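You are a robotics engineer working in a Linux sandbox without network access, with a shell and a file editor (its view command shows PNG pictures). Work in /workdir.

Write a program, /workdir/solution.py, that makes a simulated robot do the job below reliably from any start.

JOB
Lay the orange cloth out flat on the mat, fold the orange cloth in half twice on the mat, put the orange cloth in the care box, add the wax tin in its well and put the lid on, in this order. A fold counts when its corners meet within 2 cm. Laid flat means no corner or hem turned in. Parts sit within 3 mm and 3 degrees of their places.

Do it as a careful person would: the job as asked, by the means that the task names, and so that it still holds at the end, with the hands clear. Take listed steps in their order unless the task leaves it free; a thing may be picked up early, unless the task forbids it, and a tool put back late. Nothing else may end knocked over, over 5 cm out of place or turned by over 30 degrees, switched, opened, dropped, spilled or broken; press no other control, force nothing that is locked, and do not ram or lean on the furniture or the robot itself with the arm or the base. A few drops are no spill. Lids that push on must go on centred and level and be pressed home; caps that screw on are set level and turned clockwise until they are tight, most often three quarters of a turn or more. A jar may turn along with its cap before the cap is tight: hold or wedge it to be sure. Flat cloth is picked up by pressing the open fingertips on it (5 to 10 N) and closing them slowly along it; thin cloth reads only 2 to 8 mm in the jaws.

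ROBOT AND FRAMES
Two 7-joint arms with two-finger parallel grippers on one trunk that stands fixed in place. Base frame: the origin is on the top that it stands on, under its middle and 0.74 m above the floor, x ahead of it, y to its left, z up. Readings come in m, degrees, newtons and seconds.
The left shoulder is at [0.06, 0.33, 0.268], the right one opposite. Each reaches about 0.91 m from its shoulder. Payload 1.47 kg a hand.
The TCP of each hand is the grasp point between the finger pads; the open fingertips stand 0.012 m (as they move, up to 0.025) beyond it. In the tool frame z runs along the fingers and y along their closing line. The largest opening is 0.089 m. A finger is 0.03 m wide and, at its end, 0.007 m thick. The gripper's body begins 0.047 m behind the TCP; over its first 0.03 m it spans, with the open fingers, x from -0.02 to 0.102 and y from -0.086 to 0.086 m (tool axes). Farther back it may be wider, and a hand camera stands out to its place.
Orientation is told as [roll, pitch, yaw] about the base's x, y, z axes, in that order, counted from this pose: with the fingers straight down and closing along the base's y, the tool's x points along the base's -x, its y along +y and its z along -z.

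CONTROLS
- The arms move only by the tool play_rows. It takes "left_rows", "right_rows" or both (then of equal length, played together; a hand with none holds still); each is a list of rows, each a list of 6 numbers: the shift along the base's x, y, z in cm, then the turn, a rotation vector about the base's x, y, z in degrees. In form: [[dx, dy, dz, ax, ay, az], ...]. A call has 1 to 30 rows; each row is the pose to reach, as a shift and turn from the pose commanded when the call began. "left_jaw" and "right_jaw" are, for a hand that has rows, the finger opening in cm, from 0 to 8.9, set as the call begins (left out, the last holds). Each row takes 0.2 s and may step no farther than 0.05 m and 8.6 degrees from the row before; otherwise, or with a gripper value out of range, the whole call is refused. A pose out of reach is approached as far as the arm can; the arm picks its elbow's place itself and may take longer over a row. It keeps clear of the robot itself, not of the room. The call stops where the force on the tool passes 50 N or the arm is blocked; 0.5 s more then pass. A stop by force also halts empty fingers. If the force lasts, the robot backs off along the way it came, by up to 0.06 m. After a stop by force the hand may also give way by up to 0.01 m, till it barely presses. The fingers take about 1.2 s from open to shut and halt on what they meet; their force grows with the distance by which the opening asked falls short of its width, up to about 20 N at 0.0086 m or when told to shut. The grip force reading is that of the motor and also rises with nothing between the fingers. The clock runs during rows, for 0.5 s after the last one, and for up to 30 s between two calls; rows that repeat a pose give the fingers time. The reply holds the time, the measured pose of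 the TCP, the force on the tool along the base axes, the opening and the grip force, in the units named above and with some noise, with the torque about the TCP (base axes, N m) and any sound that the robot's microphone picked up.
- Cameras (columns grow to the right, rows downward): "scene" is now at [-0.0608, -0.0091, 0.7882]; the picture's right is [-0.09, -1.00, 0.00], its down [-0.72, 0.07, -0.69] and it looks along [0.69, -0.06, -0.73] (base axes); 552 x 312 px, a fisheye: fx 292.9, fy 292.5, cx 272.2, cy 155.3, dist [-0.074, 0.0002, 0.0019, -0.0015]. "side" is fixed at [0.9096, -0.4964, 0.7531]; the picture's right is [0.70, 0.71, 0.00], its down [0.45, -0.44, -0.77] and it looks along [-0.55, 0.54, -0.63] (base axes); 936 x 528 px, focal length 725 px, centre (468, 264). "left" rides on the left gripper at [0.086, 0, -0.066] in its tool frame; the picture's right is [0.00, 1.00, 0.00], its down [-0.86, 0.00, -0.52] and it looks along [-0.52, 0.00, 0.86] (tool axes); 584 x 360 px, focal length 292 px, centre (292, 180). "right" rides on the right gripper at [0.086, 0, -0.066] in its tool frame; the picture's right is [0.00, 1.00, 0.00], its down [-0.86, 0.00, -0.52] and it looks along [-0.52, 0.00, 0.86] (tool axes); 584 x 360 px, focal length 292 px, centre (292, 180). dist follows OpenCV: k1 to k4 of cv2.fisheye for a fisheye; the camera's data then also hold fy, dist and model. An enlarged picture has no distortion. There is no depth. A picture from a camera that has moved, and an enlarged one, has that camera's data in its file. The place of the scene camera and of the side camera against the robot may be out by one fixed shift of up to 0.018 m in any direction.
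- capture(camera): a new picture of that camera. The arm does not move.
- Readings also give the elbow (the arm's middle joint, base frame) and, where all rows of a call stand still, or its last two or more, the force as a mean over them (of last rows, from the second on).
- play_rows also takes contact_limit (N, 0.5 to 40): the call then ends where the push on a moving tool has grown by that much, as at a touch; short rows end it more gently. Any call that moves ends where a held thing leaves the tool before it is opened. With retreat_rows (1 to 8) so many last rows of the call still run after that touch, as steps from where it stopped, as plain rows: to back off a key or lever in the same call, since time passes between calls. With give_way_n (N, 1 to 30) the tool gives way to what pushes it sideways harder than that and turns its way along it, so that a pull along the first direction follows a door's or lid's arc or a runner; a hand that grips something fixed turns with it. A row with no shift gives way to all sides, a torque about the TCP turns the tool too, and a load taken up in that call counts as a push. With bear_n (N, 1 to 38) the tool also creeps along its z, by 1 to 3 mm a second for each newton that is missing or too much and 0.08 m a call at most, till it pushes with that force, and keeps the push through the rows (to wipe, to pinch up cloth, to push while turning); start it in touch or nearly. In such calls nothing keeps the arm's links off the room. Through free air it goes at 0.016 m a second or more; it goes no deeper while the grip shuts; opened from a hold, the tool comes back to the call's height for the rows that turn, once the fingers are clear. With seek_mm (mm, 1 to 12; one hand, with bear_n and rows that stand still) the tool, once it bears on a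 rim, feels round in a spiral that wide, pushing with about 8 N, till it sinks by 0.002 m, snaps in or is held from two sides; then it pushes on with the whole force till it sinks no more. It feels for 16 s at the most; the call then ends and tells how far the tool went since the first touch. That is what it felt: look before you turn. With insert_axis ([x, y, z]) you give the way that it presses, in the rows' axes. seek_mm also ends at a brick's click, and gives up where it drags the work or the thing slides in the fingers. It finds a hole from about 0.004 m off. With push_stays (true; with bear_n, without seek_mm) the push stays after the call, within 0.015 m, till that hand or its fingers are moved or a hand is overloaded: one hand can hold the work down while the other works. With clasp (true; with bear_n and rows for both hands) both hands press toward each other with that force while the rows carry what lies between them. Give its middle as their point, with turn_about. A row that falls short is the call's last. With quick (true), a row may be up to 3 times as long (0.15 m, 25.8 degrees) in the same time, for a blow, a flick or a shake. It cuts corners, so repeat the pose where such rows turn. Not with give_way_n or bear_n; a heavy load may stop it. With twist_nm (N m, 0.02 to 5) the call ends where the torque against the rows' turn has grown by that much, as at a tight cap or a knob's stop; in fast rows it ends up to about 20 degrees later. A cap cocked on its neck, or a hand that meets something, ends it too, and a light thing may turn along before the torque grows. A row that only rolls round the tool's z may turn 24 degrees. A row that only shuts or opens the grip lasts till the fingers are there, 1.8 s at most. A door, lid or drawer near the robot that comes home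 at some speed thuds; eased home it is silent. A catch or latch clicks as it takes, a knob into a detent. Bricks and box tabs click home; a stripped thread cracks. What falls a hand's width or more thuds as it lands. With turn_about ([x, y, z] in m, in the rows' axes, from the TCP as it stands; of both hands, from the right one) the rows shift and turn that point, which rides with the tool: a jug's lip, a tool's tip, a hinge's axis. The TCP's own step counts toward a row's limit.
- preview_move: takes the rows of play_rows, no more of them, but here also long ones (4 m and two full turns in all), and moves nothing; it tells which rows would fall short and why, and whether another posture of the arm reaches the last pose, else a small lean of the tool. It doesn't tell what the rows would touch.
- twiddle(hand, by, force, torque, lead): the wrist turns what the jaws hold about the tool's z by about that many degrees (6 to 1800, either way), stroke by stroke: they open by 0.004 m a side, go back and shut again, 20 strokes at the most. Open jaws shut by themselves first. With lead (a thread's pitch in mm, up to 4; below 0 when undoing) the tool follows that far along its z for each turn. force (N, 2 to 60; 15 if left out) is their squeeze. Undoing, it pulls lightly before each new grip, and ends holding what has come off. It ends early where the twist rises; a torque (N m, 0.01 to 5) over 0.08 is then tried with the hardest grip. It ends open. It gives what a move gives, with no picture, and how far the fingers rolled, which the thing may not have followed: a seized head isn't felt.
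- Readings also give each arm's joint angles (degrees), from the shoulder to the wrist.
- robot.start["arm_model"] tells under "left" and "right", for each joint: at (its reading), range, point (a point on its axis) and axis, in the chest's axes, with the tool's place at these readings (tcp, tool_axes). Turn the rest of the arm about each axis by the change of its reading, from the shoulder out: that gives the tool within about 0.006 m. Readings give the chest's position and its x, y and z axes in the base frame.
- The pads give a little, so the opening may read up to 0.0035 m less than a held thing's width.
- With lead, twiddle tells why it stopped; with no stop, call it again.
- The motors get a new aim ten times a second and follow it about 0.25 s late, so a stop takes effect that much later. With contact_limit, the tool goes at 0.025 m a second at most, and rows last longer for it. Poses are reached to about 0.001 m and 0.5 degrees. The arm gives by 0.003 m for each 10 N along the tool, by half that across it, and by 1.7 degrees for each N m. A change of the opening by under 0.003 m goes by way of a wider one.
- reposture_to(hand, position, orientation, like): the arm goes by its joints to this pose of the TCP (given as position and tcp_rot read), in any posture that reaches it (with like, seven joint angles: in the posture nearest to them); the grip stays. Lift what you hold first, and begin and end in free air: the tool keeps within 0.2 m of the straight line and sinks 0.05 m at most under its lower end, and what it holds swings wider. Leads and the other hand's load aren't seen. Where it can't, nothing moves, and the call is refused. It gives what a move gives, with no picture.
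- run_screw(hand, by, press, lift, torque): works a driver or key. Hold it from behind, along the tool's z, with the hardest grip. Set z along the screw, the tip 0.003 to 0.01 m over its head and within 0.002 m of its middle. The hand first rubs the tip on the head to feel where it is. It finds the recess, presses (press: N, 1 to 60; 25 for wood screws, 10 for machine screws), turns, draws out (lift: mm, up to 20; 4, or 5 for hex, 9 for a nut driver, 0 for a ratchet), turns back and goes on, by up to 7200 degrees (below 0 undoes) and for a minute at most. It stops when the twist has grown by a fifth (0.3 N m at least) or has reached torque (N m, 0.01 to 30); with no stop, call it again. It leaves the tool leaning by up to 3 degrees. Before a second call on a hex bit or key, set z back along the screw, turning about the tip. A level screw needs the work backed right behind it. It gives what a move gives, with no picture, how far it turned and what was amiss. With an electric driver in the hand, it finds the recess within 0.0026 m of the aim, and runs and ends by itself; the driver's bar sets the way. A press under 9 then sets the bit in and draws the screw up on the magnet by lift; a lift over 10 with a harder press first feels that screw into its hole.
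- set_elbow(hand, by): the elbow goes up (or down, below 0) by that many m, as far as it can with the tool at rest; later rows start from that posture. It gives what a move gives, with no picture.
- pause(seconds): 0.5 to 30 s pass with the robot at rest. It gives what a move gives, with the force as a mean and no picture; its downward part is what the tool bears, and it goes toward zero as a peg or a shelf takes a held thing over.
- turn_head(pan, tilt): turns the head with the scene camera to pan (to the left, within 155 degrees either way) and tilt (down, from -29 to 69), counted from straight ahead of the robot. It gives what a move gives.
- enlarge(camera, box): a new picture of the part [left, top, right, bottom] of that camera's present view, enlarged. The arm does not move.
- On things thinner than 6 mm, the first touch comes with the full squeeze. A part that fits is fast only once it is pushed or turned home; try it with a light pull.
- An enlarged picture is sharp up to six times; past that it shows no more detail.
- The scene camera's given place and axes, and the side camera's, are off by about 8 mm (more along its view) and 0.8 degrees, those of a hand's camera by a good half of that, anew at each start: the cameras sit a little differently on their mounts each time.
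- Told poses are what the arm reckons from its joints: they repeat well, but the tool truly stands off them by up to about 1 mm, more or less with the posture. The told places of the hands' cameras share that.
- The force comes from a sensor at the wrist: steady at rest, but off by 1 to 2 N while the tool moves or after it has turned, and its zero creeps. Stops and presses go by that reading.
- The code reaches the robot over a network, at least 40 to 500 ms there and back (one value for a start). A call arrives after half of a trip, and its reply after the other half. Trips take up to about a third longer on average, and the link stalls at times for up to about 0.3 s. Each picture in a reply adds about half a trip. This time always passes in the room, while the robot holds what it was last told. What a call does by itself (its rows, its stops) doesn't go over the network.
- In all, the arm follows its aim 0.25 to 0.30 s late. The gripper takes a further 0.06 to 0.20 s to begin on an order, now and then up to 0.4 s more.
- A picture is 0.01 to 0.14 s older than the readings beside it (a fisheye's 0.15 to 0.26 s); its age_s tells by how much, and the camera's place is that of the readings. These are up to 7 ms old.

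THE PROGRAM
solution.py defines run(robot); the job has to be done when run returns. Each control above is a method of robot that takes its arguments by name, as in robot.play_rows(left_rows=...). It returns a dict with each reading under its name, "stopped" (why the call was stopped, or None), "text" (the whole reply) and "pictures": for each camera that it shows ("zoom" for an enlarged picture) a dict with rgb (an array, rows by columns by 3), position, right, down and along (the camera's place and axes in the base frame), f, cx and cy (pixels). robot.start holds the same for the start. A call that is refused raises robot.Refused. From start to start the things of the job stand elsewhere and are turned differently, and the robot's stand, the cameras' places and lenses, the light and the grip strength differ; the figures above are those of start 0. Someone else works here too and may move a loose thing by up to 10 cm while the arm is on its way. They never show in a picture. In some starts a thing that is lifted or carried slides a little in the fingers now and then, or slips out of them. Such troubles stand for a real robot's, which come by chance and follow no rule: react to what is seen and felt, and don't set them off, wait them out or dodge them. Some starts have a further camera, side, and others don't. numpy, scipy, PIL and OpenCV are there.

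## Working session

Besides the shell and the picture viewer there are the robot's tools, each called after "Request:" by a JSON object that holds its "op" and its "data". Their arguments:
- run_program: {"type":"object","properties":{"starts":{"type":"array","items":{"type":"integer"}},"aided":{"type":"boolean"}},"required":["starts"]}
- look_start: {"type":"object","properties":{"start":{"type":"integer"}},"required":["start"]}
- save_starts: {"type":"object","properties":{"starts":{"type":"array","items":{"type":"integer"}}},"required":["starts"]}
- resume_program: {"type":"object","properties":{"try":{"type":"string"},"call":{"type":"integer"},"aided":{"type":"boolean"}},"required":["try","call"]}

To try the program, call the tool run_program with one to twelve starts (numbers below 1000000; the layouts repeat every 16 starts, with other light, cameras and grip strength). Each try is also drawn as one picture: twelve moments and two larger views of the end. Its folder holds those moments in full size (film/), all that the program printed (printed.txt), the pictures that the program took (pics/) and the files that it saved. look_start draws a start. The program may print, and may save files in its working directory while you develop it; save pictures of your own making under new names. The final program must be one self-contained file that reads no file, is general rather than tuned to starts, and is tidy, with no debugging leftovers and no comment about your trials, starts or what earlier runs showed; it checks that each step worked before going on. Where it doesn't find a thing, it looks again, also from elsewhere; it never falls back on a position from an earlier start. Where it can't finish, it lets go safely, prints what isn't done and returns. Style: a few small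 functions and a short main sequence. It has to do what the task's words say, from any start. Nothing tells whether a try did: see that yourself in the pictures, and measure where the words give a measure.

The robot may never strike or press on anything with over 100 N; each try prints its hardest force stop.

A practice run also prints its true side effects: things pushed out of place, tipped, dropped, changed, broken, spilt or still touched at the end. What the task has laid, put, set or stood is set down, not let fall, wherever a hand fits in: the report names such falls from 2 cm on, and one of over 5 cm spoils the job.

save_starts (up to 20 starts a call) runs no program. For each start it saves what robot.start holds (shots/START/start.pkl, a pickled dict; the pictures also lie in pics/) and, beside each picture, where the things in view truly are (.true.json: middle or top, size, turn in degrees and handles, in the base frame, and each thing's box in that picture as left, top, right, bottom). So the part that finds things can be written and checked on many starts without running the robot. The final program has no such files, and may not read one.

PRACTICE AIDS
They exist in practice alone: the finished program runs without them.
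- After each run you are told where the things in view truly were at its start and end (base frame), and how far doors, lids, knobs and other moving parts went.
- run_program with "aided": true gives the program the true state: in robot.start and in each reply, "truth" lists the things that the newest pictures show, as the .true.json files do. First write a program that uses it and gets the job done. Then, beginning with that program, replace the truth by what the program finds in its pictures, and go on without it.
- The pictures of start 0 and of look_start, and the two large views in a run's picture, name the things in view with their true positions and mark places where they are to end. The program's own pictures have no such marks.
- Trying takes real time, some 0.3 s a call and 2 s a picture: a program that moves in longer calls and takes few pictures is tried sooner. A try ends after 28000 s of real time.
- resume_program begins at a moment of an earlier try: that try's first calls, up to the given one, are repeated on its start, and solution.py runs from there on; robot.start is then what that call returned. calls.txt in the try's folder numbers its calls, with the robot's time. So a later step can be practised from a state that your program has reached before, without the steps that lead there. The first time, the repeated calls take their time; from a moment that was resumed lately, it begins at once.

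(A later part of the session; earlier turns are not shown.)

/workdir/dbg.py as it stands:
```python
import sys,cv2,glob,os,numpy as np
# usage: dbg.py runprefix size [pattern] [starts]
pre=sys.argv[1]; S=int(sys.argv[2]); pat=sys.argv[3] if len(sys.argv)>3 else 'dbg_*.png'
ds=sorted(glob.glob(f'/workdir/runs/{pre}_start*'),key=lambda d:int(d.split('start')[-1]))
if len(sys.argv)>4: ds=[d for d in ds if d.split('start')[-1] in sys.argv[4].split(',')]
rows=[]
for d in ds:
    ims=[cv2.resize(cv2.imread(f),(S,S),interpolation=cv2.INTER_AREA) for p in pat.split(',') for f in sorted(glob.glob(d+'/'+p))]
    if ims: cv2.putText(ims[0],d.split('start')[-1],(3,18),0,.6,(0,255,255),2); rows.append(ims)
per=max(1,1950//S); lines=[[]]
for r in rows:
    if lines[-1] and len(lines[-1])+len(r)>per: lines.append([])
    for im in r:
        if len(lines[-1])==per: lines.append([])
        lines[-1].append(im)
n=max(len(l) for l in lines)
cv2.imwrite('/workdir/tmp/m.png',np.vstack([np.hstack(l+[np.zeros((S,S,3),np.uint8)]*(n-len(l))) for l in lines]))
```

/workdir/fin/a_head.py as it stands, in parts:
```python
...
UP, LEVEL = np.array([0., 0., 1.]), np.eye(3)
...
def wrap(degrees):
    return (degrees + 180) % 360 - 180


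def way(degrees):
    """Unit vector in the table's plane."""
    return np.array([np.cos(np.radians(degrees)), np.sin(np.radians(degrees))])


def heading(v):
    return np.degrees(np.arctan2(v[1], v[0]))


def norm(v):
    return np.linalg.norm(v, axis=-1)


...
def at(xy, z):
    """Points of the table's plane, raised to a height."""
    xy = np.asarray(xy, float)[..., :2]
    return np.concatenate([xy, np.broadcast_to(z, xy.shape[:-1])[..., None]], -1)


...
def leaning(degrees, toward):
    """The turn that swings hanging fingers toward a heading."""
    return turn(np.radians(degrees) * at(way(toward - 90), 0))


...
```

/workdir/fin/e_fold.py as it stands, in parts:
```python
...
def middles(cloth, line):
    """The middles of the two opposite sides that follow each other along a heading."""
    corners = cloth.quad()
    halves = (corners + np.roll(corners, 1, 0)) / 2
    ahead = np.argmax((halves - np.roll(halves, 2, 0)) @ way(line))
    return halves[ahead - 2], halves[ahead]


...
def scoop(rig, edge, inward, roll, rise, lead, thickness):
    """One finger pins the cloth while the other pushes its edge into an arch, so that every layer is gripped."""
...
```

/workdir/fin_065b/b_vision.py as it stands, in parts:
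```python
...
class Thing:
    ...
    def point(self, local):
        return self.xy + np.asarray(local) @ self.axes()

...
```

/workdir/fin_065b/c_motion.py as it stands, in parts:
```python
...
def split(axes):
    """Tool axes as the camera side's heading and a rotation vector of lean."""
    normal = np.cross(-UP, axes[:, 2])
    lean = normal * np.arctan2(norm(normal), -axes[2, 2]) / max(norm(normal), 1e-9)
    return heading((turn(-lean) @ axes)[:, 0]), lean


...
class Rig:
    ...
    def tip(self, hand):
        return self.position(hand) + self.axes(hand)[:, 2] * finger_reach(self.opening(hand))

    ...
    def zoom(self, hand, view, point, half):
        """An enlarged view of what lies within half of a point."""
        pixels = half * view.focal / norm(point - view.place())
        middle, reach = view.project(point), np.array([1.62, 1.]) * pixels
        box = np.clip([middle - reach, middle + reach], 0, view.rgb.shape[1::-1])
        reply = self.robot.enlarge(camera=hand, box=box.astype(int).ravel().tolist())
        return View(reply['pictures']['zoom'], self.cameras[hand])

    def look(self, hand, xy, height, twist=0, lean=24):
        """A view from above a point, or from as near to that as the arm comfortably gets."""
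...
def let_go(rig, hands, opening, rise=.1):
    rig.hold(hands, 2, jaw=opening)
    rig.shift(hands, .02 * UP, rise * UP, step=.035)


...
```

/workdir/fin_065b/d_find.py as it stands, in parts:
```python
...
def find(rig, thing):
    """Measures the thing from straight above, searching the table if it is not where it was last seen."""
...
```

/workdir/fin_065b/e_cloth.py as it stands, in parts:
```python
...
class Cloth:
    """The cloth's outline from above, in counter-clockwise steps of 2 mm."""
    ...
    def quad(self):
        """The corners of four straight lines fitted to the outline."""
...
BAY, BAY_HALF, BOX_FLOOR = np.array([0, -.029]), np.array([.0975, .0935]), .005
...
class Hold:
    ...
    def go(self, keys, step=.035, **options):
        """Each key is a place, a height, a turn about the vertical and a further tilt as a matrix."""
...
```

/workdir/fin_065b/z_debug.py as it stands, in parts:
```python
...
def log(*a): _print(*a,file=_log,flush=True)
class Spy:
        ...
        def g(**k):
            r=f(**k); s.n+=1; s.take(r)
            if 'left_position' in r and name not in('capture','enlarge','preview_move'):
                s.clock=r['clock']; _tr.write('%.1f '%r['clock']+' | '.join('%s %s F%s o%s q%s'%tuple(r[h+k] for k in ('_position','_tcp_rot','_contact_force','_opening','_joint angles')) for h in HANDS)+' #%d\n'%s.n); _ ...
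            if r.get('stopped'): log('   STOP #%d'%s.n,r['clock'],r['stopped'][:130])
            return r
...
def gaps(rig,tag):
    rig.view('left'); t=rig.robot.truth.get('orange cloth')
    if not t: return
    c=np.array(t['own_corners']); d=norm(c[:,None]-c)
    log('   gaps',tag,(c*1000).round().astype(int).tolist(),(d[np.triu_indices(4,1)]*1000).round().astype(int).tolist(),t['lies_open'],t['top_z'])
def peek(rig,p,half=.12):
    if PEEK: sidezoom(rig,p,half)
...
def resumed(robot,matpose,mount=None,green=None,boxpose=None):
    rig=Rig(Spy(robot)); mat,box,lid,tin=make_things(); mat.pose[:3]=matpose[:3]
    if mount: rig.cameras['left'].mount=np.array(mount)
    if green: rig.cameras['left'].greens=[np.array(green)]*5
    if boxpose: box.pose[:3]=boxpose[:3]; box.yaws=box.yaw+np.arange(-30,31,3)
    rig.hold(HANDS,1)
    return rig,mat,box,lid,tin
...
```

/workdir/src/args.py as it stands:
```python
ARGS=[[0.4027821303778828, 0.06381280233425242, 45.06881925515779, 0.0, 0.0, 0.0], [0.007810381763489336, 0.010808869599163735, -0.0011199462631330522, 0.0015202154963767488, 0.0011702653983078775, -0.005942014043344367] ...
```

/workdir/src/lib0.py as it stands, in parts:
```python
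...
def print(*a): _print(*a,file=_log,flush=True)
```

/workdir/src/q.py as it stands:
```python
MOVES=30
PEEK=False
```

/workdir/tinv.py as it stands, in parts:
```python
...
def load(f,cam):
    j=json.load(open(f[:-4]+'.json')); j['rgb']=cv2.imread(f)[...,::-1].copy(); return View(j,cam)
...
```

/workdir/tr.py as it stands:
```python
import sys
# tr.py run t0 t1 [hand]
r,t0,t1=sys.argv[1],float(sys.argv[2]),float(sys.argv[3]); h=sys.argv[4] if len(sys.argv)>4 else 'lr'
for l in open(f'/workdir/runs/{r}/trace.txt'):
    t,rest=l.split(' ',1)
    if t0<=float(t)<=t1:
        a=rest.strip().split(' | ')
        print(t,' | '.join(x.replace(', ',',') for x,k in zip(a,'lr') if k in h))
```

```bash
cd /workdir; python3 dbg.py 067 260 "dbg_*" 61; sed -n '/ out share/,/diagonal 0.7/p' runs/067_start61/log.txt | cut -c1-200 | head -70
```

```text
#11 call 250 t 560 out share 0.249
   own  [[0.436, 0.581, 0.006], [0.436, 0.558, 0.014], [0.442, 0.574, 0.008], [0.437, 0.578, 0.007]] 0.26 0.028
   quad [0.1471 0.1372 0.148  0.1565] [0.0017 0.0018 0.0065 0.0051]
   pinch [0.3629 0.5127 0.0085] F[0.4, 1.0, 9.1] o=0.0072 t 570.5 # 255
#12 call 263 t 595 trail share 0.177
   own  [[0.321, 0.195, 0.004], [0.296, 0.207, 0.02], [0.299, 0.191, 0.007], [0.31, 0.193, 0.005]] 0.18 0.051
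   pinch [0.3828 0.2861 0.0093] F[1.2, 4.0, 8.8] o=0.0061 t 606.6 # 268
#13 call 275 t 625 trail share 0.170
   own  [[0.32, 0.255, 0.004], [0.404, 0.241, 0.005], [0.411, 0.259, 0.004], [0.372, 0.199, 0.004]] 0.18 0.055
   pinch [0.3581 0.2054 0.0101] F[2.3, 1.8, 9.4] o=0.0093 t 643.6 # 282
#14 call 291 t 671 trail share 0.167
   own  [[0.299, 0.171, 0.031], [0.294, 0.283, 0.004], [0.299, 0.258, 0.004], [0.328, 0.291, 0.006]] 0.19 0.059
   pinch [0.3378 0.2082 0.01  ] F[-0.3, -0.2, 8.5] o=0.0139 t 688.8 # 297
#15 call 305 t 713 trail share 0.154
   own  [[0.351, 0.199, 0.004], [0.354, 0.244, 0.004], [0.319, 0.224, 0.004], [0.328, 0.205, 0.024]] 0.19 0.056
   pinch [0.3504 0.1791 0.0092] F[-2.4, 1.7, 8.1] o=0.0087 t 729.9 # 311
#16 call 320 t 756 trail share 0.144
   own  [[0.31, 0.219, 0.008], [0.286, 0.222, 0.004], [0.324, 0.205, 0.019], [0.356, 0.244, 0.016]] 0.17 0.057
   pinch [0.3381 0.2066 0.0111] F[-2.3, -1.5, 8.6] o=0.0099 t 773.9 # 326
#17 call 334 t 799 trail share 0.141
   own  [[0.345, 0.251, 0.01], [0.381, 0.269, 0.004], [0.335, 0.288, 0.026], [0.309, 0.247, 0.023]] 0.16 0.052
   pinch [0.3348 0.2136 0.0084] F[-3.9, -0.8, 9.4] o=0.0081 t 817.2 # 340
#18 call 350 t 843 trail share 0.129
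   own  [[0.292, 0.24, 0.017], [0.253, 0.235, 0.017], [0.292, 0.252, 0.03], [0.33, 0.251, 0.007]] 0.15 0.062
   pinch [0.3282 0.2216 0.009 ] F[0.5, 2.7, 9.0] o=0.0148 t 861.1 # 356
#19 call 365 t 887 trail share 0.139
   own  [[0.365, 0.245, 0.028], [0.382, 0.24, 0.034], [0.359, 0.254, 0.024], [0.335, 0.258, 0.005]] 0.15 0.066
   pinch [0.3299 0.3192 0.0072] F[-0.6, -0.5, 9.8] o=0.0064 t 901.7 # 371
#20 call 379 t 919 trail share 0.199
   own  [[0.28, 0.184, 0.004], [0.36, 0.263, 0.004], [0.314, 0.227, 0.005], [0.356, 0.187, 0.011]] 0.21 0.049
   pinch [0.3681 0.174  0.0069] F[3.1, 0.0, 8.2] o=0.0035 t 937.1 # 385
#21 call 394 t 963 trail share 0.190
   own  [[0.334, 0.24, 0.004], [0.268, 0.213, 0.004], [0.298, 0.178, 0.009], [0.292, 0.216, 0.004]] 0.21 0.053
   pinch [0.3161 0.1826 0.011 ] F[0.6, -1.5, 9.9] o=0.0104 t 980.8 # 400
#22 call 410 t 1008 trail share 0.189
   own  [[0.333, 0.192, 0.004], [0.375, 0.278, 0.004], [0.362, 0.255, 0.016], [0.356, 0.244, 0.016]] 0.21 0.049
   pinch [0.3523 0.1743 0.0048] F[-3.8, -0.9, 8.4] o=0.0061 t 1029.7 # 416
#23 call 425 t 1056 trail share 0.180
   own  [[0.338, 0.255, 0.004], [0.286, 0.179, 0.004], [0.322, 0.188, 0.01], [0.318, 0.231, 0.011]] 0.2 0.049
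   pinch [0.3298 0.1768 0.0108] F[3.1, 2.9, 9.7] o=0.0119 t 1073.4 # 431
#24 call 441 t 1102 trail share 0.199
   own  [[0.369, 0.217, 0.013], [0.379, 0.292, 0.004], [0.352, 0.296, 0.014], [0.365, 0.252, 0.018]] 0.22 0.052
   pinch [0.38   0.1771 0.0051] F[3.6, 2.6, 8.5] o=0.0049 t 1121.5 # 447
#25 call 457 t 1150 trail share 0.310
   own  [[0.347, 0.241, 0.004], [0.331, 0.027, 0.015], [0.325, 0.027, 0.021], [0.306, 0.227, 0.011]] 0.35 0.042
   quad [0.2119 0.1224 0.1336 0.2948] [0.0064 0.0155 0.0125 0.0113]
   pinch [0.3425 0.064  0.0056] F[-2.5, 0.5, 9.4] o=0.0035 t 1170.0 # 463
#26 call 472 t 1195 diagonal 0.7 share 0.336
```

View /workdir/tmp/m.png

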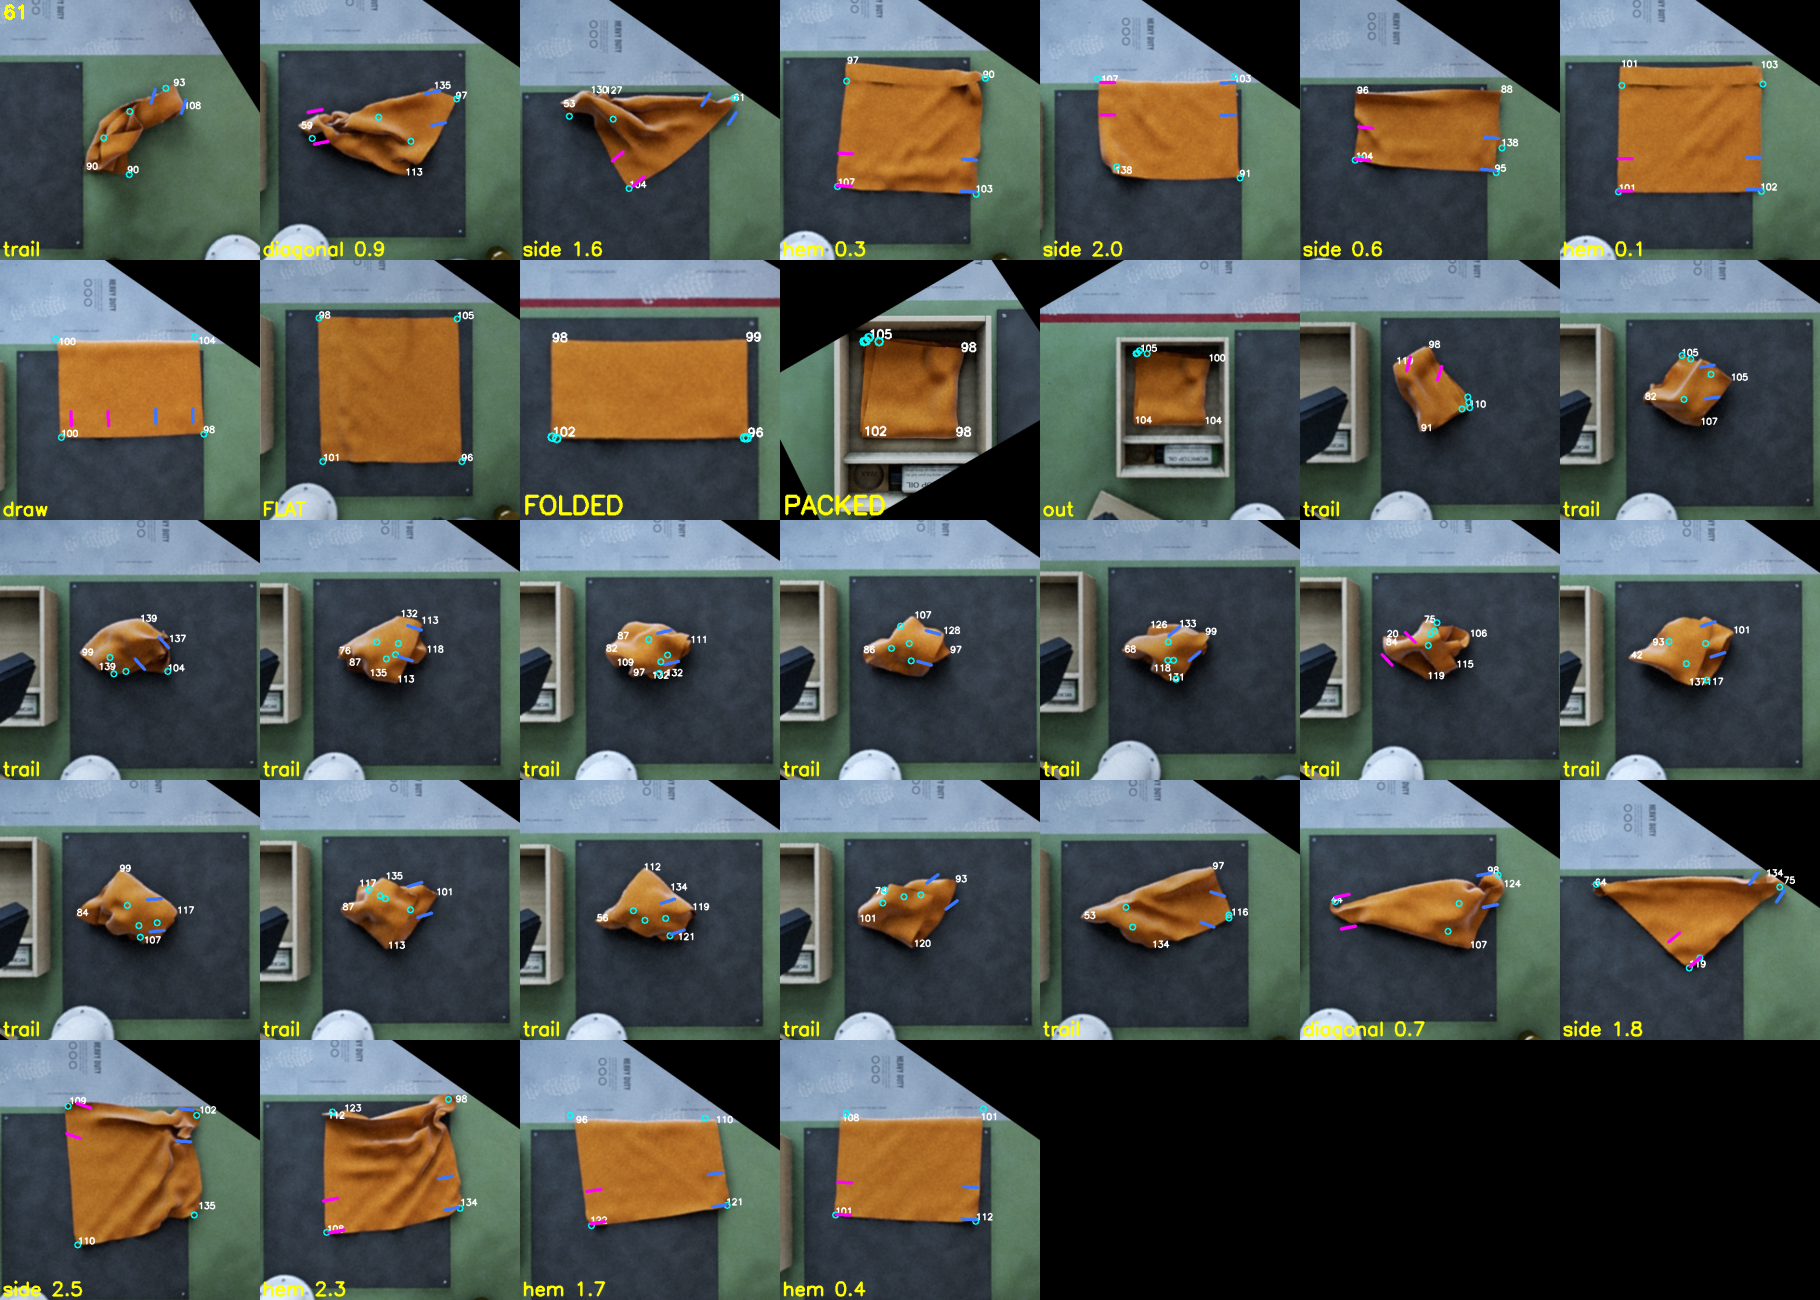

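```bash
cd /workdir; for s in 42 52 57 59 63; do echo == $s; grep -B7 -E "TROUBLE put_tin.*(not caught|did not stay)" runs/067_start$s/log.txt | cut -c1-200 | grep -v sight; done; python3 tr.py 067_start59 765 782 l; for s in 48 52 54 61; do echo == $s;  grep -B9 -E "TROUBLE put_lid" runs/067_start$s/log.txt | cut -c1-200 | grep -v -E "sight|face"; done; cat corners.py; ls src
```

```text
== 42
   found wax tin [ 0.0003 -0.0016 69.2341  0.      0.      0.    ]
   tin plan right (np.float64(65.18324595574039), array([-0.2376,  0.1099,  0.    ])) False
   last look [ 0.     -0.0003] [ 0.0003 -0.0019 69.2155  0.      0.      0.    ]
   took [ 0.1389 -0.1588  0.0137] F[0.0, -0.2, 0.1] o=0.0000 t 370.3 # 207
      true {'centre': [0.211, -0.216, 0.016], 'size': [0.046, 0.046, 0.032], 'yaw': -67.0, 'tilt': 0, 'foot_top_z': [0.0, 0.032]} 
TROUBLE put_tin 370.3 the wax tin was not caught
== 52
   found wax tin [  0.0018   0.0054 -81.1057   0.       0.       0.    ]
   tin plan right (np.float64(78.04257720434096), array([-0.0854,  0.0181,  0.    ])) False
   last look [0.001  0.0001] [  0.0028   0.0055 -46.8137   0.       0.       0.    ]
   took [ 0.1112 -0.0944  0.0141] F[-0.1, 0.0, 0.0] o=0.0000 t 401.1 # 206
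      true {'centre': [0.081, -0.159, 0.016], 'size': [0.046, 0.046, 0.032], 'yaw': 60.0, 'tilt': 0, 'foot_top_z': [0.0, 0.032]} 
TROUBLE put_tin 401.1 the wax tin was not caught
== 57
   found wax tin [-0.0007  0.0012 68.7789  0.003   0.      0.    ]
   tin plan left (np.float64(-43.50716811686788), array([ 0.1202,  0.1266, -0.    ])) True
   last look [ 0.0003 -0.0007] [-0.0004  0.0005 69.5181  0.003   0.      0.    ]
   took [0.2673 0.132  0.0236] F[-0.2, 0.1, 0.2] o=0.0000 t 719.8 # 349
      true {'centre': [0.2, 0.196, 0.019], 'size': [0.046, 0.046, 0.032], 'yaw': -88.0, 'tilt': 0, 'foot_top_z': [0.003, 0.035]} 
TROUBLE put_tin 719.8 the wax tin was not caught
== 59
   found wax tin [  0.0011  -0.0002 171.6052   0.003    0.       0.    ]
   tin plan left (np.float64(-44.723729651652995), array([ 0.1228,  0.124 , -0.    ])) True
   last look [ 0.0007 -0.0004] [  0.0019  -0.0005 171.4193   0.003    0.       0.    ]
   took [0.2661 0.1253 0.0237] F[0.2, -0.1, 0.2] o=0.0000 t 779.6 # 334
      true {'centre': [0.23, 0.129, 0.028], 'size': [0.046, 0.046, 0.032], 'yaw': -107.0, 'tilt': 71, 'foot_top_z': [-0.004, 0.059]} 
TROUBLE put_tin 779.6 the wax tin was not caught
== 63
   last look [-0.0005  0.0009] [ -0.0011  -0.0003 158.6112   0.003    0.       0.    ]
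   took [0.261  0.1206 0.026 ] F[-0.2, -0.1, 0.0] o=0.0456 t 650.0 # 329
      true {'centre': [0.262, 0.12, 0.019], 'size': [0.046, 0.046, 0.032], 'yaw': -77.0, 'tilt': 0, 'foot_top_z': [0.003, 0.035]} 
   STOP #332 652.0 stopped in row 3 (left hand): the held thing left the tool; the commanded pose is now the measured one
   carried [0.261  0.1268 0.0375] F[-0.2, 0.2, -0.5] o=0.0000 t 652.0 # 332
      true {'centre': [0.262, 0.121, 0.019], 'size': [0.046, 0.046, 0.032], 'yaw': -78.0, 'tilt': 0, 'foot_top_z': [0.003, 0.035]} 
TROUBLE put_tin 652.0 the wax tin did not stay in the hand
--
   last look [-0.0004  0.0007] [ -0.0011   0.0002 208.4481   0.003    0.       0.    ]
   took [0.2612 0.1211 0.0247] F[0.2, 0.3, 0.2] o=0.0456 t 673.5 # 347
      true {'centre': [0.262, 0.121, 0.019], 'size': [0.046, 0.046, 0.032], 'yaw': -78.0, 'tilt': 0, 'foot_top_z': [0.003, 0.035]} 
   STOP #350 678.4 stopped in row 18 (left hand): the held thing left the tool; the commanded pose is now the measured one
   carried [0.293  0.4628 0.0943] F[0.0, -0.1, -0.2] o=0.0000 t 678.4 # 350
      true {'centre': [0.318, 0.361, 0.019], 'size': [0.046, 0.046, 0.032], 'yaw': -96.0, 'tilt': 0, 'foot_top_z': [0.003, 0.035]} 
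TROUBLE put_tin 678.4 the wax tin did not stay in the hand
765.3 [0.2933,0.0974,0.2039] [-0.1,24.7,135.3] F[-0.1,0.1,-0.3] o0.0887 q[22.0,-49.7,25.6,166.1,32.3,39.0,-22.6]
767.0 [0.2937,0.0971,0.2036] [0.1,24.9,135.4] F[-0.1,0.1,-0.2] o0.0887 q[42.0,-46.3,3.4,167.8,4.4,33.6,-2.9]
770.2 [0.2698,0.1241,0.1484] [-0.2,-10.0,135.1] F[0.0,0.1,-0.3] o0.0887 q[39.6,-20.4,4.9,149.5,1.5,60.8,-1.8]
772.5 [0.2699,0.1221,0.082] [0.2,-10.1,135.0] F[-0.1,0.1,-0.4] o0.076 q[39.3,-11.0,5.5,154.0,1.7,47.1,-1.6]
775.1 [0.2702,0.1222,0.0491] [0.1,-9.9,135.5] F[0.2,0.1,3.2] o0.0763 q[38.9,-5.2,5.9,155.5,1.0,39.5,-0.6]
777.0 [0.2704,0.1217,0.0494] [0.2,-9.8,135.5] F[1.6,-0.6,2.5] o0.0511 q[38.9,-5.2,5.8,155.5,1.1,39.5,-0.8]
779.6 [0.2692,0.1224,0.0483] [0.2,-9.7,135.5] F[0.2,-0.1,0.2] o0.0 q[38.9,-5.3,5.9,155.8,1.3,39.2,-0.8]
782.0 [0.2694,0.1232,0.2005] [-0.1,-9.7,135.5] F[0.1,0.2,0.1] o0.0 q[38.5,-25.1,5.6,144.1,2.2,70.6,-2.1]
== 48
   found lid [ 0.0001 -0.0004 -0.3761  0.001   0.0026  0.0036]
   print lid [np.float32(8.510245), np.float32(5.984659)]
   lid plan [ 0.0001 -0.0004 -0.3761  0.      0.      0.    ] [ 0.0012 -0.001  -0.2348  0.      0.      0.    ]
   took [0.3941 0.4837 0.0191] F[0.1, 0.2, 0.8] o=0.0297 t 507.4 # 253
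      true {'centre': [0.394, 0.484, 0.02], 'size': [0.211, 0.262, 0.039], 'yaw': -58.0, 'tilt': 0, 'foot_top_z': [0.0, 0.039]} 
   STOP #256 511.5 stopped in row 8 (left hand): the held thing left the tool; the commanded pose is now the measured one
   carried [0.4588 0.43   0.0917] F[-0.5, -0.5, -0.3] o=0.0000 t 511.5 # 256
      true {'centre': [0.406, 0.476, 0.02], 'size': [0.211, 0.262, 0.039], 'yaw': -55.0, 'tilt': 0, 'foot_top_z': [0.0, 0.039]} 
TROUBLE put_lid 511.5 the lid did not stay in the hand
== 52
   lid down 0.0028 [0.332  0.5064 0.0718] F[0.0, 0.1, -2.7] o=0.0296 t 522.0 # 284
      true {'centre': [0.333, 0.506, 0.073], 'size': [0.211, 0.262, 0.039], 'yaw': 90.0, 'tilt': 1, 'foot_top_z': [0.05, 0.095]} in box [ 0.001 -0.004] yaw 0.0
   rub 0 0.0028 [-2.3 -2.4  6.4]
      true {'centre': [0.334, 0.506, 0.073], 'size': [0.211, 0.262, 0.039], 'yaw': 90.0, 'tilt': 1, 'foot_top_z': [0.05, 0.095]} in box [ 0.001 -0.005] yaw 0.0
   STOP #294 537.1 stopped in row 5 (left hand): the force on the tool changed by as much as was asked; the commanded pose now lies on the row's line
   rub 0 0.0031 [-4.3 -3.2  9.9]
   rub 0.002 0.0030 [-0.9 -1.5  6.8]
   rub 0.0035 0.0029 [ 0.8 -3.1  7.3]
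   rub 0.006 0.0029 [-0.8 -1.4  6.7]
TROUBLE put_lid 554.4 the lid does not sit on the box
== 54
   found care box [-0.0003 -0.0002  0.112   0.      0.      0.    ]
   found lid [-0.0015 -0.0003  0.4842  0.001   0.0034 -0.0038]
   print lid [np.float32(9.80956), np.float32(6.3301067)]
   lid plan [-0.0015 -0.0003  0.4842  0.      0.      0.    ] [-0.0003 -0.0002  0.112   0.      0.      0.    ]
   took [0.4408 0.5097 0.0187] F[0.7, 0.2, -0.2] o=0.0000 t 616.8 # 282
      true {'centre': [0.513, 0.545, 0.02], 'size': [0.211, 0.262, 0.039], 'yaw': -124.0, 'tilt': 0, 'foot_top_z': [0.0, 0.039]} 
TROUBLE put_lid 616.8 the lid was not caught
== 61
   found care box [0.0021 0.0012 0.1146 0.     0.     0.    ]
   found lid [ 0.0011  0.0013  0.1828  0.0009 -0.0031  0.0012]
   print lid [np.float32(9.383678), np.float32(5.846711)]
   lid plan [0.0011 0.0013 0.1828 0.     0.     0.    ] [0.0021 0.0012 0.1146 0.     0.     0.    ]
   took [-0.0097  0.6151  0.0177] F[0.1, -0.2, -0.2] o=0.0000 t 1550.5 # 633
      true {'centre': [-0.056, 0.674, 0.02], 'size': [0.211, 0.262, 0.039], 'yaw': 64.0, 'tilt': 0, 'foot_top_z': [0.0, 0.039]} 
TROUBLE put_lid 1550.5 the lid was not caught
--
   lid down 0.0037 [0.3326 0.507  0.0727] F[-0.3, -0.3, -1.4] o=0.0296 t 1600.3 # 658
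      true {'centre': [0.333, 0.505, 0.073], 'size': [0.211, 0.262, 0.039], 'yaw': 90.0, 'tilt': 1, 'foot_top_z': [0.051, 0.095]} in box [ 0.    -0.004] yaw 0.0
   rub 0 0.0033 [-0.9 -0.2  4. ]
      true {'centre': [0.332, 0.505, 0.073], 'size': [0.211, 0.262, 0.039], 'yaw': 90.0, 'tilt': 1, 'foot_top_z': [0.05, 0.095]} in box [ 0.    -0.003] yaw 0.0
   STOP #668 1616.1 stopped in row 5 (left hand): the force on the tool changed by as much as was asked; the commanded pose now lies on the row's line
   rub 0 0.0026 [-4.4 -2.3  9.9]
   rub 0.002 0.0025 [ 0.5 -1.9  6.4]
   rub 0.0035 0.0025 [-1.  -1.2  5.7]
   rub 0.006 0.0023 [ 1.3 -3.   6. ]
TROUBLE put_lid 1633.8 the lid does not sit on the box
import sys,glob,re,json,numpy as np
np.set_printoptions(linewidth=200)
for d in sorted(glob.glob('runs/%s_*'%sys.argv[1]),key=lambda s:int(s.split('start')[1])):
    L=open(d+'/log.txt').read().splitlines(); print('==',d)
    yaw=45; b=[.661,.2654,45]; order=None
    for l in L:
        if l.startswith('mat '): b=json.loads(l.split(' box ')[1].split(' lid ')[0]); yaw=b[2]
        if 'scooped [' in l and 'gaps' not in l: print('   ',l.strip()[:90])
        m=re.match(r'\s+gaps (\w+) (\[\[.*\]\]) (\[.*\]) (\S+) (\S+)',l)
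        if not m: continue
        tag=m.group(1); c=np.array(json.loads(m.group(2)),float); g=json.loads(m.group(3))
        if tag=='FOLD1' or order is None:
            st=np.argsort(c[:,1]); a,b_=st[:2],st[2:]
            # layer order in the finished quarter, bottom to top
            lo=b_[np.argmin(c[b_,2]+1e-3*c[b_,0])]; hi=b_[b_!=lo][0]
            adj=[k for k in a if (k-lo)%2==1][0]
            order=[lo,hi,a[a!=adj][0],adj]
        c=c[order if len(sys.argv)<3 else [int(k) for k in sys.argv[2]]]
        if tag in('down','laid','PACKED'):
            t=np.radians(yaw); u=np.array([np.cos(t),np.sin(t)]); v=np.array([u[1],-u[0]]); bay=np.array(b[:2])*1000+29*v
            c=np.c_[(c[:,:2]-bay)@v,(c[:,:2]-bay)@u,c[:,2]]
        print('  %-9s'%tag,' '.join('(%4d %4d %3d)'%tuple(p) for p in c),'max',max(g) if max(g)<150 else sorted(g)[1],m.group(4),m.group(5))
args.py
e1.py
e10.py
e11.py
e12.py
e13.py
e14.py
e15.py
e16.py
e17.py
e18.py
e2.py
e3.py
e4.py
e5.py
e6.py
e7.py
e8.py
e9.py
f1.py
f2.py
f3.py
g.py
g1.py
g2.py
h1.py
h10.py
h11.py
h12.py
h2.py
h3.py
h4.py
h5.py
h6.py
h7.py
h8.py
h9.py
lib0.py
lib1.py
lib2.py
lib3.py
lib4.py
lib5.py
lib6.py
lib7.py
lib8.py
lib9.py
q.py
x1.py
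x2.py
x3.py
x4.py
x5.py
```

```bash
cd /workdir; cat > reg.py <<'E'
import subprocess,re,sys,numpy as np
from scipy.optimize import minimize
np.set_printoptions(precision=1,suppress=True,linewidth=200)
M=[];P=[];H=[];N=[]
for run in sys.argv[1:]:
    for l in subprocess.run(['python3','corners.py',run],capture_output=True,text=True).stdout.splitlines():
        if l.startswith('=='): name=l[8:]
        if not '(' in l: continue
        c=np.array([[float(v) for v in g.split()] for g in re.findall(r'\(([^)]*)\)',l)])
        t=l.split()[0]
        if t=='FOLD1': h=c
        if t=='FOLD2': m=np.c_[-c[:,0],c[:,1],c[:,2]]
        if t=='PACKED':
            p=c[:,[1,0,2]]; 
            if abs(p-p[0]).max()<45: M.append(m-m[0]); P.append(p-p[0]); N.append(name)
M=np.array(M);P=np.array(P)
def gap(c,k=3): return np.linalg.norm(c[:,:,None,:k]-c[:,None,:,:k],axis=-1).max((1,2))
for n,m,p in zip(N,M,P): print(n,m[1:].ravel(),'->',p[1:].ravel(),gap(m[None]),gap(p[None]),gap(p[None],2))
print('mat mean',M.mean(0)[1:].ravel(),'sd',M.std(0)[1:].ravel()); print('box mean',P.mean(0)[1:].ravel(),'sd',P.std(0)[1:].ravel()); print('change',(P-M).mean(0)[1:].ravel(),(P-M).std(0)[1:].ravel())
def off(d): return np.array([[0,0,0],[d[0],d[1],0],[d[0]+d[3],-d[1]+d[2],0],[d[3],d[2],0]])
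f=lambda d:(gap(P+off(d))**4).mean()**.25+.3*(gap(M+off(d))**4).mean()**.25
r=minimize(f,np.zeros(4),method='Nelder-Mead',options=dict(initial_simplex=np.r_[np.zeros((1,4)),3*np.eye(4)]))
print('fold1 a, preshift, end, skew',r.x)
for d in (np.zeros(4),r.x): print('box3',np.sort(gap(P+off(d))),'\nbox2',np.sort(gap(P+off(d),2)),'\nmat3',np.sort(gap(M+off(d))))
E
python3 reg.py 060 065 067
```

```text
060_start32 [  1.  -2.   6.  -3.   6.   6.   0. -12.   9.] -> [-8.  4.  4. -6. 11.  6. -1. -8.  8.] [18.5] [19.7] [19.6]
060_start35 [ -2.   3.   1.   0. -10.   5.   5. -14.   6.] -> [-5.  6.  1. -4.  0.  5. -4. -7.  7.] [19.1] [14.4] [13.]
060_start36 [ 0.  0.  5.  4.  1.  7. -2. -7. 15.] -> [ -3.   4.   3.   1.   9.   5.  -2. -10.  15.] [16.7] [21.7] [19.2]
060_start39 [ 1.  1.  2.  4.  3.  6.  5. -8.  6.] -> [-4.  7.  0. -3.  9.  9. -3. -3.  9.] [11.2] [13.5] [12.]
060_start41 [ -1.   7.   3.   1. -13.   3.  -2. -12.   6.] -> [-10.  15.   2.  -5. -12.   3.  -7.  -9.   7.] [20.1] [27.5] [27.5]
060_start42 [  0.  -3.   2.  -2.  13.   6.   2. -26.   7.] -> [-2. -2.  2. -5. 16.  6. -2. -8.  6.] [39.2] [24.2] [24.2]
060_start44 [ 1.  1.  2.  0. -1.  5.  2. -7.  6.] -> [ -2.   3.   1.  -3.   3.   3.  -2. -13.   3.] [9.4] [16.1] [16.]
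060_start45 [-3. -1.  1. -1. -1. 11.  3. -9.  7.] -> [-8.  9.  1. -8.  5. 10. -5.  0.  9.] [11.8] [13.7] [12.]
060_start47 [ 0.  4.  2.  3.  2.  3. -3.  0. 13.] -> [-5.  7.  4. -3.  4.  4. -9.  3. 14.] [13.3] [16.9] [9.5]
065_start48 [ 0.  2.  2.  0.  0.  4. -2. -6. 21.] -> [ -5.   6.   4.  -9.  14.   3. -12.   2.  20.] [21.9] [23.4] [16.6]
065_start49 [ 0.  3.  2. -1.  1.  4. -3. -2.  7.] -> [ -6.   4.   3. -11.  10.   3.  -9.   2.   9.] [7.9] [15.2] [14.9]
065_start50 [ 4.  9.  3. 14.  2.  9. 12.  3. 10.] -> [ -8.  13.   3.  -4.   4.  11. -13.  11.   9.] [16.8] [19.3] [17.]
065_start51 [  0.  -3.   2.   0.  -5.   4.  -5. -11.   6.] -> [-8.  4.  0. -9.  6.  5. -8. -5. 10.] [13.5] [13.7] [11.]
065_start53 [ 1.  3.  2.  6. -2.  4.  4. -4.  9.] -> [-4.  7. -1. -5. 14.  2. -4.  5.  9.] [10.6] [15.] [14.9]
065_start56 [0. 6. 2. 3. 2. 4. 5. 0. 5.] -> [-1.  6.  1. -1.  7.  4.  0. -1.  5.] [8.4] [8.1] [8.1]
065_start58 [ 1.  1.  2.  1. -3.  8.  4. -6.  8.] -> [ -6.   9.   1. -10.   4.   9.  -4.   1.   9.] [10.8] [14.] [10.8]
065_start62 [ 2.  4.  3.  8. -3.  3.  7. -7.  8.] -> [-7. 11.  3. -8. 12.  7. -3. -1. 10.] [13.1] [16.] [14.4]
067_start36 [-2.  4.  3.  5.  3.  5.  5.  0.  9.] -> [-8. 14.  5. -5. 12.  6. -5.  9.  7.] [10.3] [16.9] [16.1]
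067_start41 [-1.  3.  4.  1. -4.  9.  3. -6. 11.] -> [ -9.  14.   4. -10.   5.  10.  -5.  -2.  11.] [12.9] [17.9] [16.6]
067_start42 [-5.  5.  0.  8. -3.  6.  5. -4.  7.] -> [-13.  13.   2.  -8.   6.   8. -10.   7.   8.] [16.4] [18.5] [18.4]
067_start48 [ 3. -1.  2.  6. -4.  6.  3. -8. 16.] -> [ -7.   3.   0. -11.   8.   6.  -9.  -2.  18.] [18.1] [20.2] [13.6]
067_start52 [  2.  -3.   1.   2.  -9.   4.   6. -14.  12.] -> [-7.  7.  0. -9.  8.  4. -8. -2. 15.] [19.4] [17.5] [12.]
067_start54 [-1.  3.  8.  9. -5.  4. 10. -9. 16.] -> [ -3.   3.   5.   1.   3.   7.   0. -10.  16.] [20.9] [18.9] [13.3]
067_start55 [-1.  7.  0.  2.  3.  1.  0.  0.  4.] -> [-10.  18.  -2.  -6.  12.   1. -11.   7.   5.] [8.1] [20.7] [20.6]
067_start57 [-5. 11.  0.  4.  4.  0.  3.  2. 11.] -> [-6. 14.  0. -5. 11.  2. -3.  7. 11.] [16.3] [15.2] [15.2]
067_start59 [ 0. 12.  3.  8.  2.  8.  8.  3.  9.] -> [-6. 16.  6. -4.  9.  9. -3. 10. 13.] [13.7] [18.1] [17.1]
067_start60 [-1.  6.  5.  3.  0.  5.  4.  0.  7.] -> [ -3.   7.   6.  -2.   8.   8.  -3. -10.   5.] [8.1] [18.3] [18.]
067_start60 [ 1.  1.  2.  1. -5.  3.  4. -7. 14.] -> [ -4.   6.   0.  -4.   1.   3.   3. -17.  15.] [16.2] [28.3] [24.]
067_start61 [ 2. -3.  1.  0. -3.  3.  3. -8.  9.] -> [ -3.   1.   1.  -7.   6.   2. -23.   0.   8.] [12.4] [24.4] [23.]
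067_start63 [  0.  -1.   2.   1.  -4.   3.   3. -11.  16.] -> [ -3.   4.   0.  -4.   5.   2.  -2. -10.  15.] [19.6] [20.5] [15.1]
mat mean [-0.1  2.6  2.4  2.9 -1.1  5.   3.  -6.3  9.7] sd [2.  4.  1.7 3.7 5.  2.4 3.8 6.1 4. ]
box mean [-5.8  7.8  2.  -5.6  7.   5.4 -5.6 -1.8 10.2] sd [2.8 4.8 2.1 3.2 5.3 2.8 5.  7.2 4.1]
change [-5.7  5.1 -0.5 -8.5  8.1  0.5 -8.5  4.5  0.5] [2.9 3.2 1.6 4.2 3.9 1.5 5.8 6.  1.7]
fold1 a, preshift, end, skew [3.4 1.1 4.1 2.6]
box3 [ 8.1 13.5 13.7 13.7 14.  14.4 15.  15.2 15.2 16.  16.1 16.9 16.9 17.5 17.9 18.1 18.3 18.5 18.9 19.3 19.7 20.2 20.5 20.7 21.7 23.4 24.2 24.4 27.5 28.3] 
box2 [ 8.1  9.5 10.8 11.  12.  12.  12.  13.  13.3 13.6 14.4 14.9 14.9 15.1 15.2 16.  16.1 16.6 16.6 17.  17.1 18.  18.4 19.2 19.6 20.6 23.  24.  24.2 27.5] 
mat3 [ 7.9  8.1  8.1  8.4  9.4 10.3 10.6 10.8 11.2 11.8 12.4 12.9 13.1 13.3 13.5 13.7 16.2 16.3 16.4 16.7 16.8 18.1 18.5 19.1 19.4 19.6 20.1 20.9 21.9 39.2]
box3 [11.6 11.7 11.9 12.1 13.  14.3 15.1 15.3 15.7 16.3 16.6 16.6 16.7 17.  17.2 17.2 17.2 17.7 18.1 19.1 19.2 19.2 20.3 20.5 21.5 22.3 22.9 23.  25.7 26.2] 
box2 [ 9.6 10.  10.2 10.5 11.1 11.2 11.4 12.1 12.4 12.7 13.9 14.  15.1 15.2 15.4 15.8 16.1 17.  17.1 17.3 17.3 17.4 17.9 18.4 19.  20.2 20.9 20.9 22.9 26.2] 
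mat3 [ 7.5  8.1  9.9 10.  10.6 10.7 11.  11.3 12.2 12.5 12.6 13.1 13.5 13.8 14.3 14.4 15.3 15.7 16.1 16.8 17.1 17.4 17.7 17.8 18.3 18.7 20.9 21.1 22.5 37.9]
```

```bash
cd /workdir; cat mkx.sh; cat src/x4.py; grep -n -E "call|# [0-9]+|#[0-9]+" runs/067_start42/log.txt | sed -n 1,40p | cut -c1-150; sed -n 150,190p runs/067_start42/calls.txt | cut -c1-120
```

```text
#!/bin/bash
sed "/^def run/,\$d" fin/g_main.py > src/g.py
# mkx.sh RUN_startN experiment.py : builds a resume experiment with that run's calibration
python3 - "$1" <<'P'
import re,sys,json
m=[l for l in open('/workdir/runs/%s/log.txt'%sys.argv[1]) if l.startswith('mat ')][0]
open('/workdir/src/args.py','w').write('ARGS=%r\n'%[json.loads(x) for x in re.findall(r'\[[^\]]*\]',m)])
P
./mk.sh fin/a_head.py fin/b_vision.py fin/c_motion.py fin/d_find.py fin/e_cloth.py fin/e_fold.py fin/f_parts.py src/g.py fin/z_debug.py src/args.py src/q.py $2
def run(robot):
    rig,mat,box,lid,tin=resumed(robot,*ARGS[:4]); lid.pose[:3]=ARGS[4][:3]; tin.pose[:2]=ARGS[5][:2]
    cloth=Cloth(rig.view('left'),[.37,.14])
    cloth=check_size(even_out(rig,cloth.middle,.008,135),SIDE/2)
    try: pack(rig,cloth,box)
    except Trouble as t: log('TROUBLE',t)
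    persist(rig,8,put_tin,tin,box,lid,mat); log('DONE tin')
    persist(rig,8,put_lid,lid,box,mat); log('DONE lid')
    make_safe(rig)
5:#0 call 30 t 52 trail share 0.212
8:   pinch [ 0.3173 -0.1871  0.0038] F[0.9, 1.0, 8.9] o=0.0064 t 71.5 # 37
9:#1 call 46 t 94 diagonal 0.7 share 0.377
12:   pinch [0.3191 0.3238 0.0026] F[-0.3, 0.9, 9.1] o=0.0040 [0.3712 0.0474 0.0044] F[-3.0, -1.2, 8.6] o=0.0040 t 110.9 # 52
13:   STOP #54 115.6 stopped in row 8 (left hand): the force on the tool changed by as much as was asked; the commanded pose now lies on the row's lin
15:   taut [0.2086 0.2759 0.309 ] F[-0.2, -1.7, 0.0] o=0.0040 [ 0.2098 -0.0562  0.3084] F[0.3, 1.6, 0.2] o=0.0024 t 115.6 # 54
17:#2 call 61 t 131 side 1.6 share 0.422
20:   pinch [0.4574 0.2696 0.0061] F[3.9, -3.8, 9.1] o=0.0132 [0.3245 0.1092 0.0047] F[1.5, -0.8, 8.0] o=0.0040 t 144.5 # 66
21:   STOP #68 150.0 stopped in row 7 (left hand): the force on the tool changed by as much as was asked; the commanded pose now lies on the row's lin
23:   taut [0.1945 0.2377 0.305 ] F[0.1, -1.2, -0.1] o=0.0032 [ 0.1971 -0.0158  0.306 ] F[0.1, 0.8, -0.3] o=0.0027 t 150.0 # 68
25:#3 call 75 t 165 hem 0.2 share 0.783
28:   STOP #81 179.0 stopped in row 1 (left hand): the force on the tool passed its limit at 50 N (the readings are from after the stop); the commande
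29:   pinch [0.3087 0.2504 0.004 ] F[-0.5, 1.0, 3.3] o=0.0027 [0.2584 0.0024 0.0049] F[-0.6, -0.3, 1.5] o=0.0032 t 180.4 # 82
30:   STOP #84 184.3 stopped in row 4 (left hand): the force on the tool changed by as much as was asked; the commanded pose now lies on the row's lin
32:   taut [0.219  0.2772 0.3095] F[-0.3, -0.3, -0.2] o=0.0027 [0.2192 0.0125 0.3092] F[-0.2, 0.1, -0.1] o=0.0032 t 184.3 # 84
34:#4 call 91 t 201 draw share 0.737
37:   pressed [0.3206 0.2402 0.0096] F[1.1, 0.3, 6.6] o=0.0704 [0.3236 0.0672 0.0046] F[-1.8, -3.4, 10.9] o=0.0716 t 208.8 # 95
38:   drawn [0.2043 0.2437 0.0091] F[6.2, 0.2, 6.3] o=0.0708 [0.2064 0.0695 0.0042] F[7.1, -0.3, 9.6] o=0.0716 t 211.8 # 96
39:   STOP #97 212.8 stopped in row 3 (right hand): the held thing left the tool; the commanded pose is now the measured one
40:#5 call 101 t 221 FLAT share 1.016
43:   STOP #107 234.9 stopped in row 1 (left hand): the force on the tool passed its limit at 50 N (the readings are from after the stop); the command
44:   pinch [0.3157 0.2891 0.0043] F[-0.4, -0.2, 0.3] o=0.0027 [0.3176 0.0266 0.0048] F[0.3, 0.1, 0.9] o=0.0027 t 236.3 # 108
45:   STOP #110 240.7 stopped in row 3 (right hand): the force on the tool changed by as much as was asked; the commanded pose now lies on the row's l
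46:   hang [0.2301 0.2884 0.1704] F[0.1, -1.2, -0.3] o=0.0027 [0.2301 0.0198 0.1708] F[-0.1, 0.9, -0.4] o=0.0027 t 240.7 # 110
47:#6 call 116 t 257 FOLDED share 0.515
53:   pinned [0.3733 0.0265 0.0036] F[-1.7, -0.3, 6.6] o=0.0588 t 273.4 # 128
54:   arched [0.3749 0.0352 0.0042] F[-0.2, -4.8, 5.6] o=0.0348 t 279.8 # 132
55:   scooped [0.3754 0.0547 0.01  ] F[0.1, -0.5, 0.1] o=0.0064 t 283.1 # 135
67:   pinned [0.4233 0.2292 0.0044] F[0.0, -0.5, 5.9] o=0.0584 t 331.4 # 174
68:   arched [0.4125 0.2294 0.0047] F[0.9, 0.1, 5.8] o=0.0344 t 337.5 # 178
69:   scooped [0.3984 0.2292 0.0119] F[3.8, 0.2, 6.8] o=0.0104 t 340.7 # 181
71:   hang [0.3941 0.2284 0.185 ] F[0.2, 0.0, -0.5] o=0.0088 t 343.3 # 183
78:#7 call 194 t 354 PACKED share 0.245
90:   took [ 0.1389 -0.1588  0.0137] F[0.0, -0.2, 0.1] o=0.0000 t 370.3 # 207
101:   took [ 0.2106 -0.2172  0.0158] F[-0.4, 0.1, 0.1] o=0.0440 t 398.2 # 227
103:   carried [0.2645 0.1255 0.0325] F[0.1, -0.2, -0.3] o=0.0440 t 402.2 # 230
105:   STOP #233 404.6 stopped in row 5 (right hand): the force on the tool changed by as much as was asked; the commanded pose now lies on the row's 
111:   took [0.2644 0.1272 0.0249] F[-0.2, -0.1, 0.1] o=0.0452 t 427.2 # 247
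113:   carried [0.2328 0.5623 0.0967] F[0.1, -0.1, -0.7] o=0.0452 t 432.8 # 250
115:   STOP #253 436.7 stopped in row 5 (left hand): the force on the tool changed by as much as was asked; the commanded pose now lies on the row's l
150 304.2 s capture
151 304.4 s enlarge
152 304.5 s capture
153 304.6 s enlarge
154 308.0 s play_rows
155 309.1 s set_elbow
156 310.6 s play_rows
157 311.6 s play_rows
158 312.6 s play_rows
159 313.6 s play_rows
160 314.5 s play_rows
161 315.7 s play_rows
162 316.9 s play_rows
163 320.3 s play_rows
164 320.4 s capture
165 320.5 s enlarge
166 320.6 s capture
167 320.7 s enlarge
168 322.7 s play_rows
169 323.7 s set_elbow
170 323.8 s capture
171 327.2 s play_rows
172 328.3 s play_rows
173 330.3 s play_rows
174 331.4 s play_rows
175 332.8 s play_rows
176 334.4 s play_rows
177 335.9 s play_rows
178 337.5 s play_rows
179 338.5 s play_rows
180 339.5 s play_rows
181 340.7 s play_rows
182 340.7 s capture
183 343.3 s play_rows
184 343.4 s capture
185 348.2 s play_rows
186 348.2 s capture
187 349.9 s play_rows
188 351.3 s play_rows
189 351.3 s capture
190 353.7 s play_rows
```

```bash
cd /workdir; cat > src/x6.py <<'E'
def pack2(rig, cloth, box, V):
    find(rig, box)
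    bay = box.point(BAY); mode=V.get('mode',1)
    prof=((.168, .19), (.168, .16), (.118, .12), (.068, .09), (.023, .065), (.003, .04), (0, .02)); side=V.get('side',[0]*7); trail=box.yaw; back=.028
    if mode==1:
        hems, edge = middles(cloth, 0); inward = heading(hems - edge)
        edge=edge+V.get('pside',0)*way(inward-90)
    elif mode==2:
        edge, far = middles(cloth, 90); inward = heading(far - edge)
    else:
        q=cloth.quad(); k=np.argmax(q@way(135)); inward=heading(q[k-2]-q[k]); edge=q[k]+V.get('deep',.008)*way(inward)
        trail=box.yaw-45; back=V.get('back',.05); prof=((.21,.235),(.21,.2),(.155,.15),(.095,.11),(.04,.075),(.005,.045),(0,.02))
    prof=V.get('prof',prof)
    hold = scoop(rig, edge, inward, V.get('roll',4.5), V.get('rise',.003), V.get('lead',1), .003)
    spin, end = wrap(trail - inward), bay-back*way(trail)+V.get('pside',0)*way(trail-90)
    hold.go([(hold.middle, z, 0, LEVEL) for z in (.04, prof[0][1])], .035)
    gaps(rig, 'hang'); peek(rig, rig.tip('left') - .06 * UP, .12)
    rolls=V.get('rolls',[0]*7); yaws=V.get('yaws',[0]*7)
    hold.go([(end+left*way(trail)+s*way(trail-90), z, spin+y, leaning(r,trail+180)) for (left,z),s,r,y in zip(prof,side,rolls,yaws)])
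    gaps(rig, 'down'); peek(rig, at(bay, .03))
    let_go(rig, ['left'], .05)
    gaps(rig, 'laid')
    view=rig.look('left',bay,.35); rig.zoom('left',view,at(bay,.015),.13)

def run(robot):
    import json
    q=json.load(open('/workdir/queue.json')); V=q.pop(0); json.dump(q,open('/workdir/queue.json','w')); log('VARIANT',V)
    rig,mat,box,lid,tin=resumed(robot,*ARGS[:4])
    cloth=Cloth(rig.view('left'),np.array([.37,.2]))
    gaps(rig,'FOLD2')
    pack2(rig,cloth,box,V)
E
echo 'MOVES=30
PEEK=True' > src/q.py
./mkx.sh 067_start42 src/x6.py
echo '[{},{"mode":3},{"mode":2},{"side":[0.012,0.012,0.012,0.012,0.004,-0.006,-0.01]}]' > queue.json
```

```text
23:38:39
```

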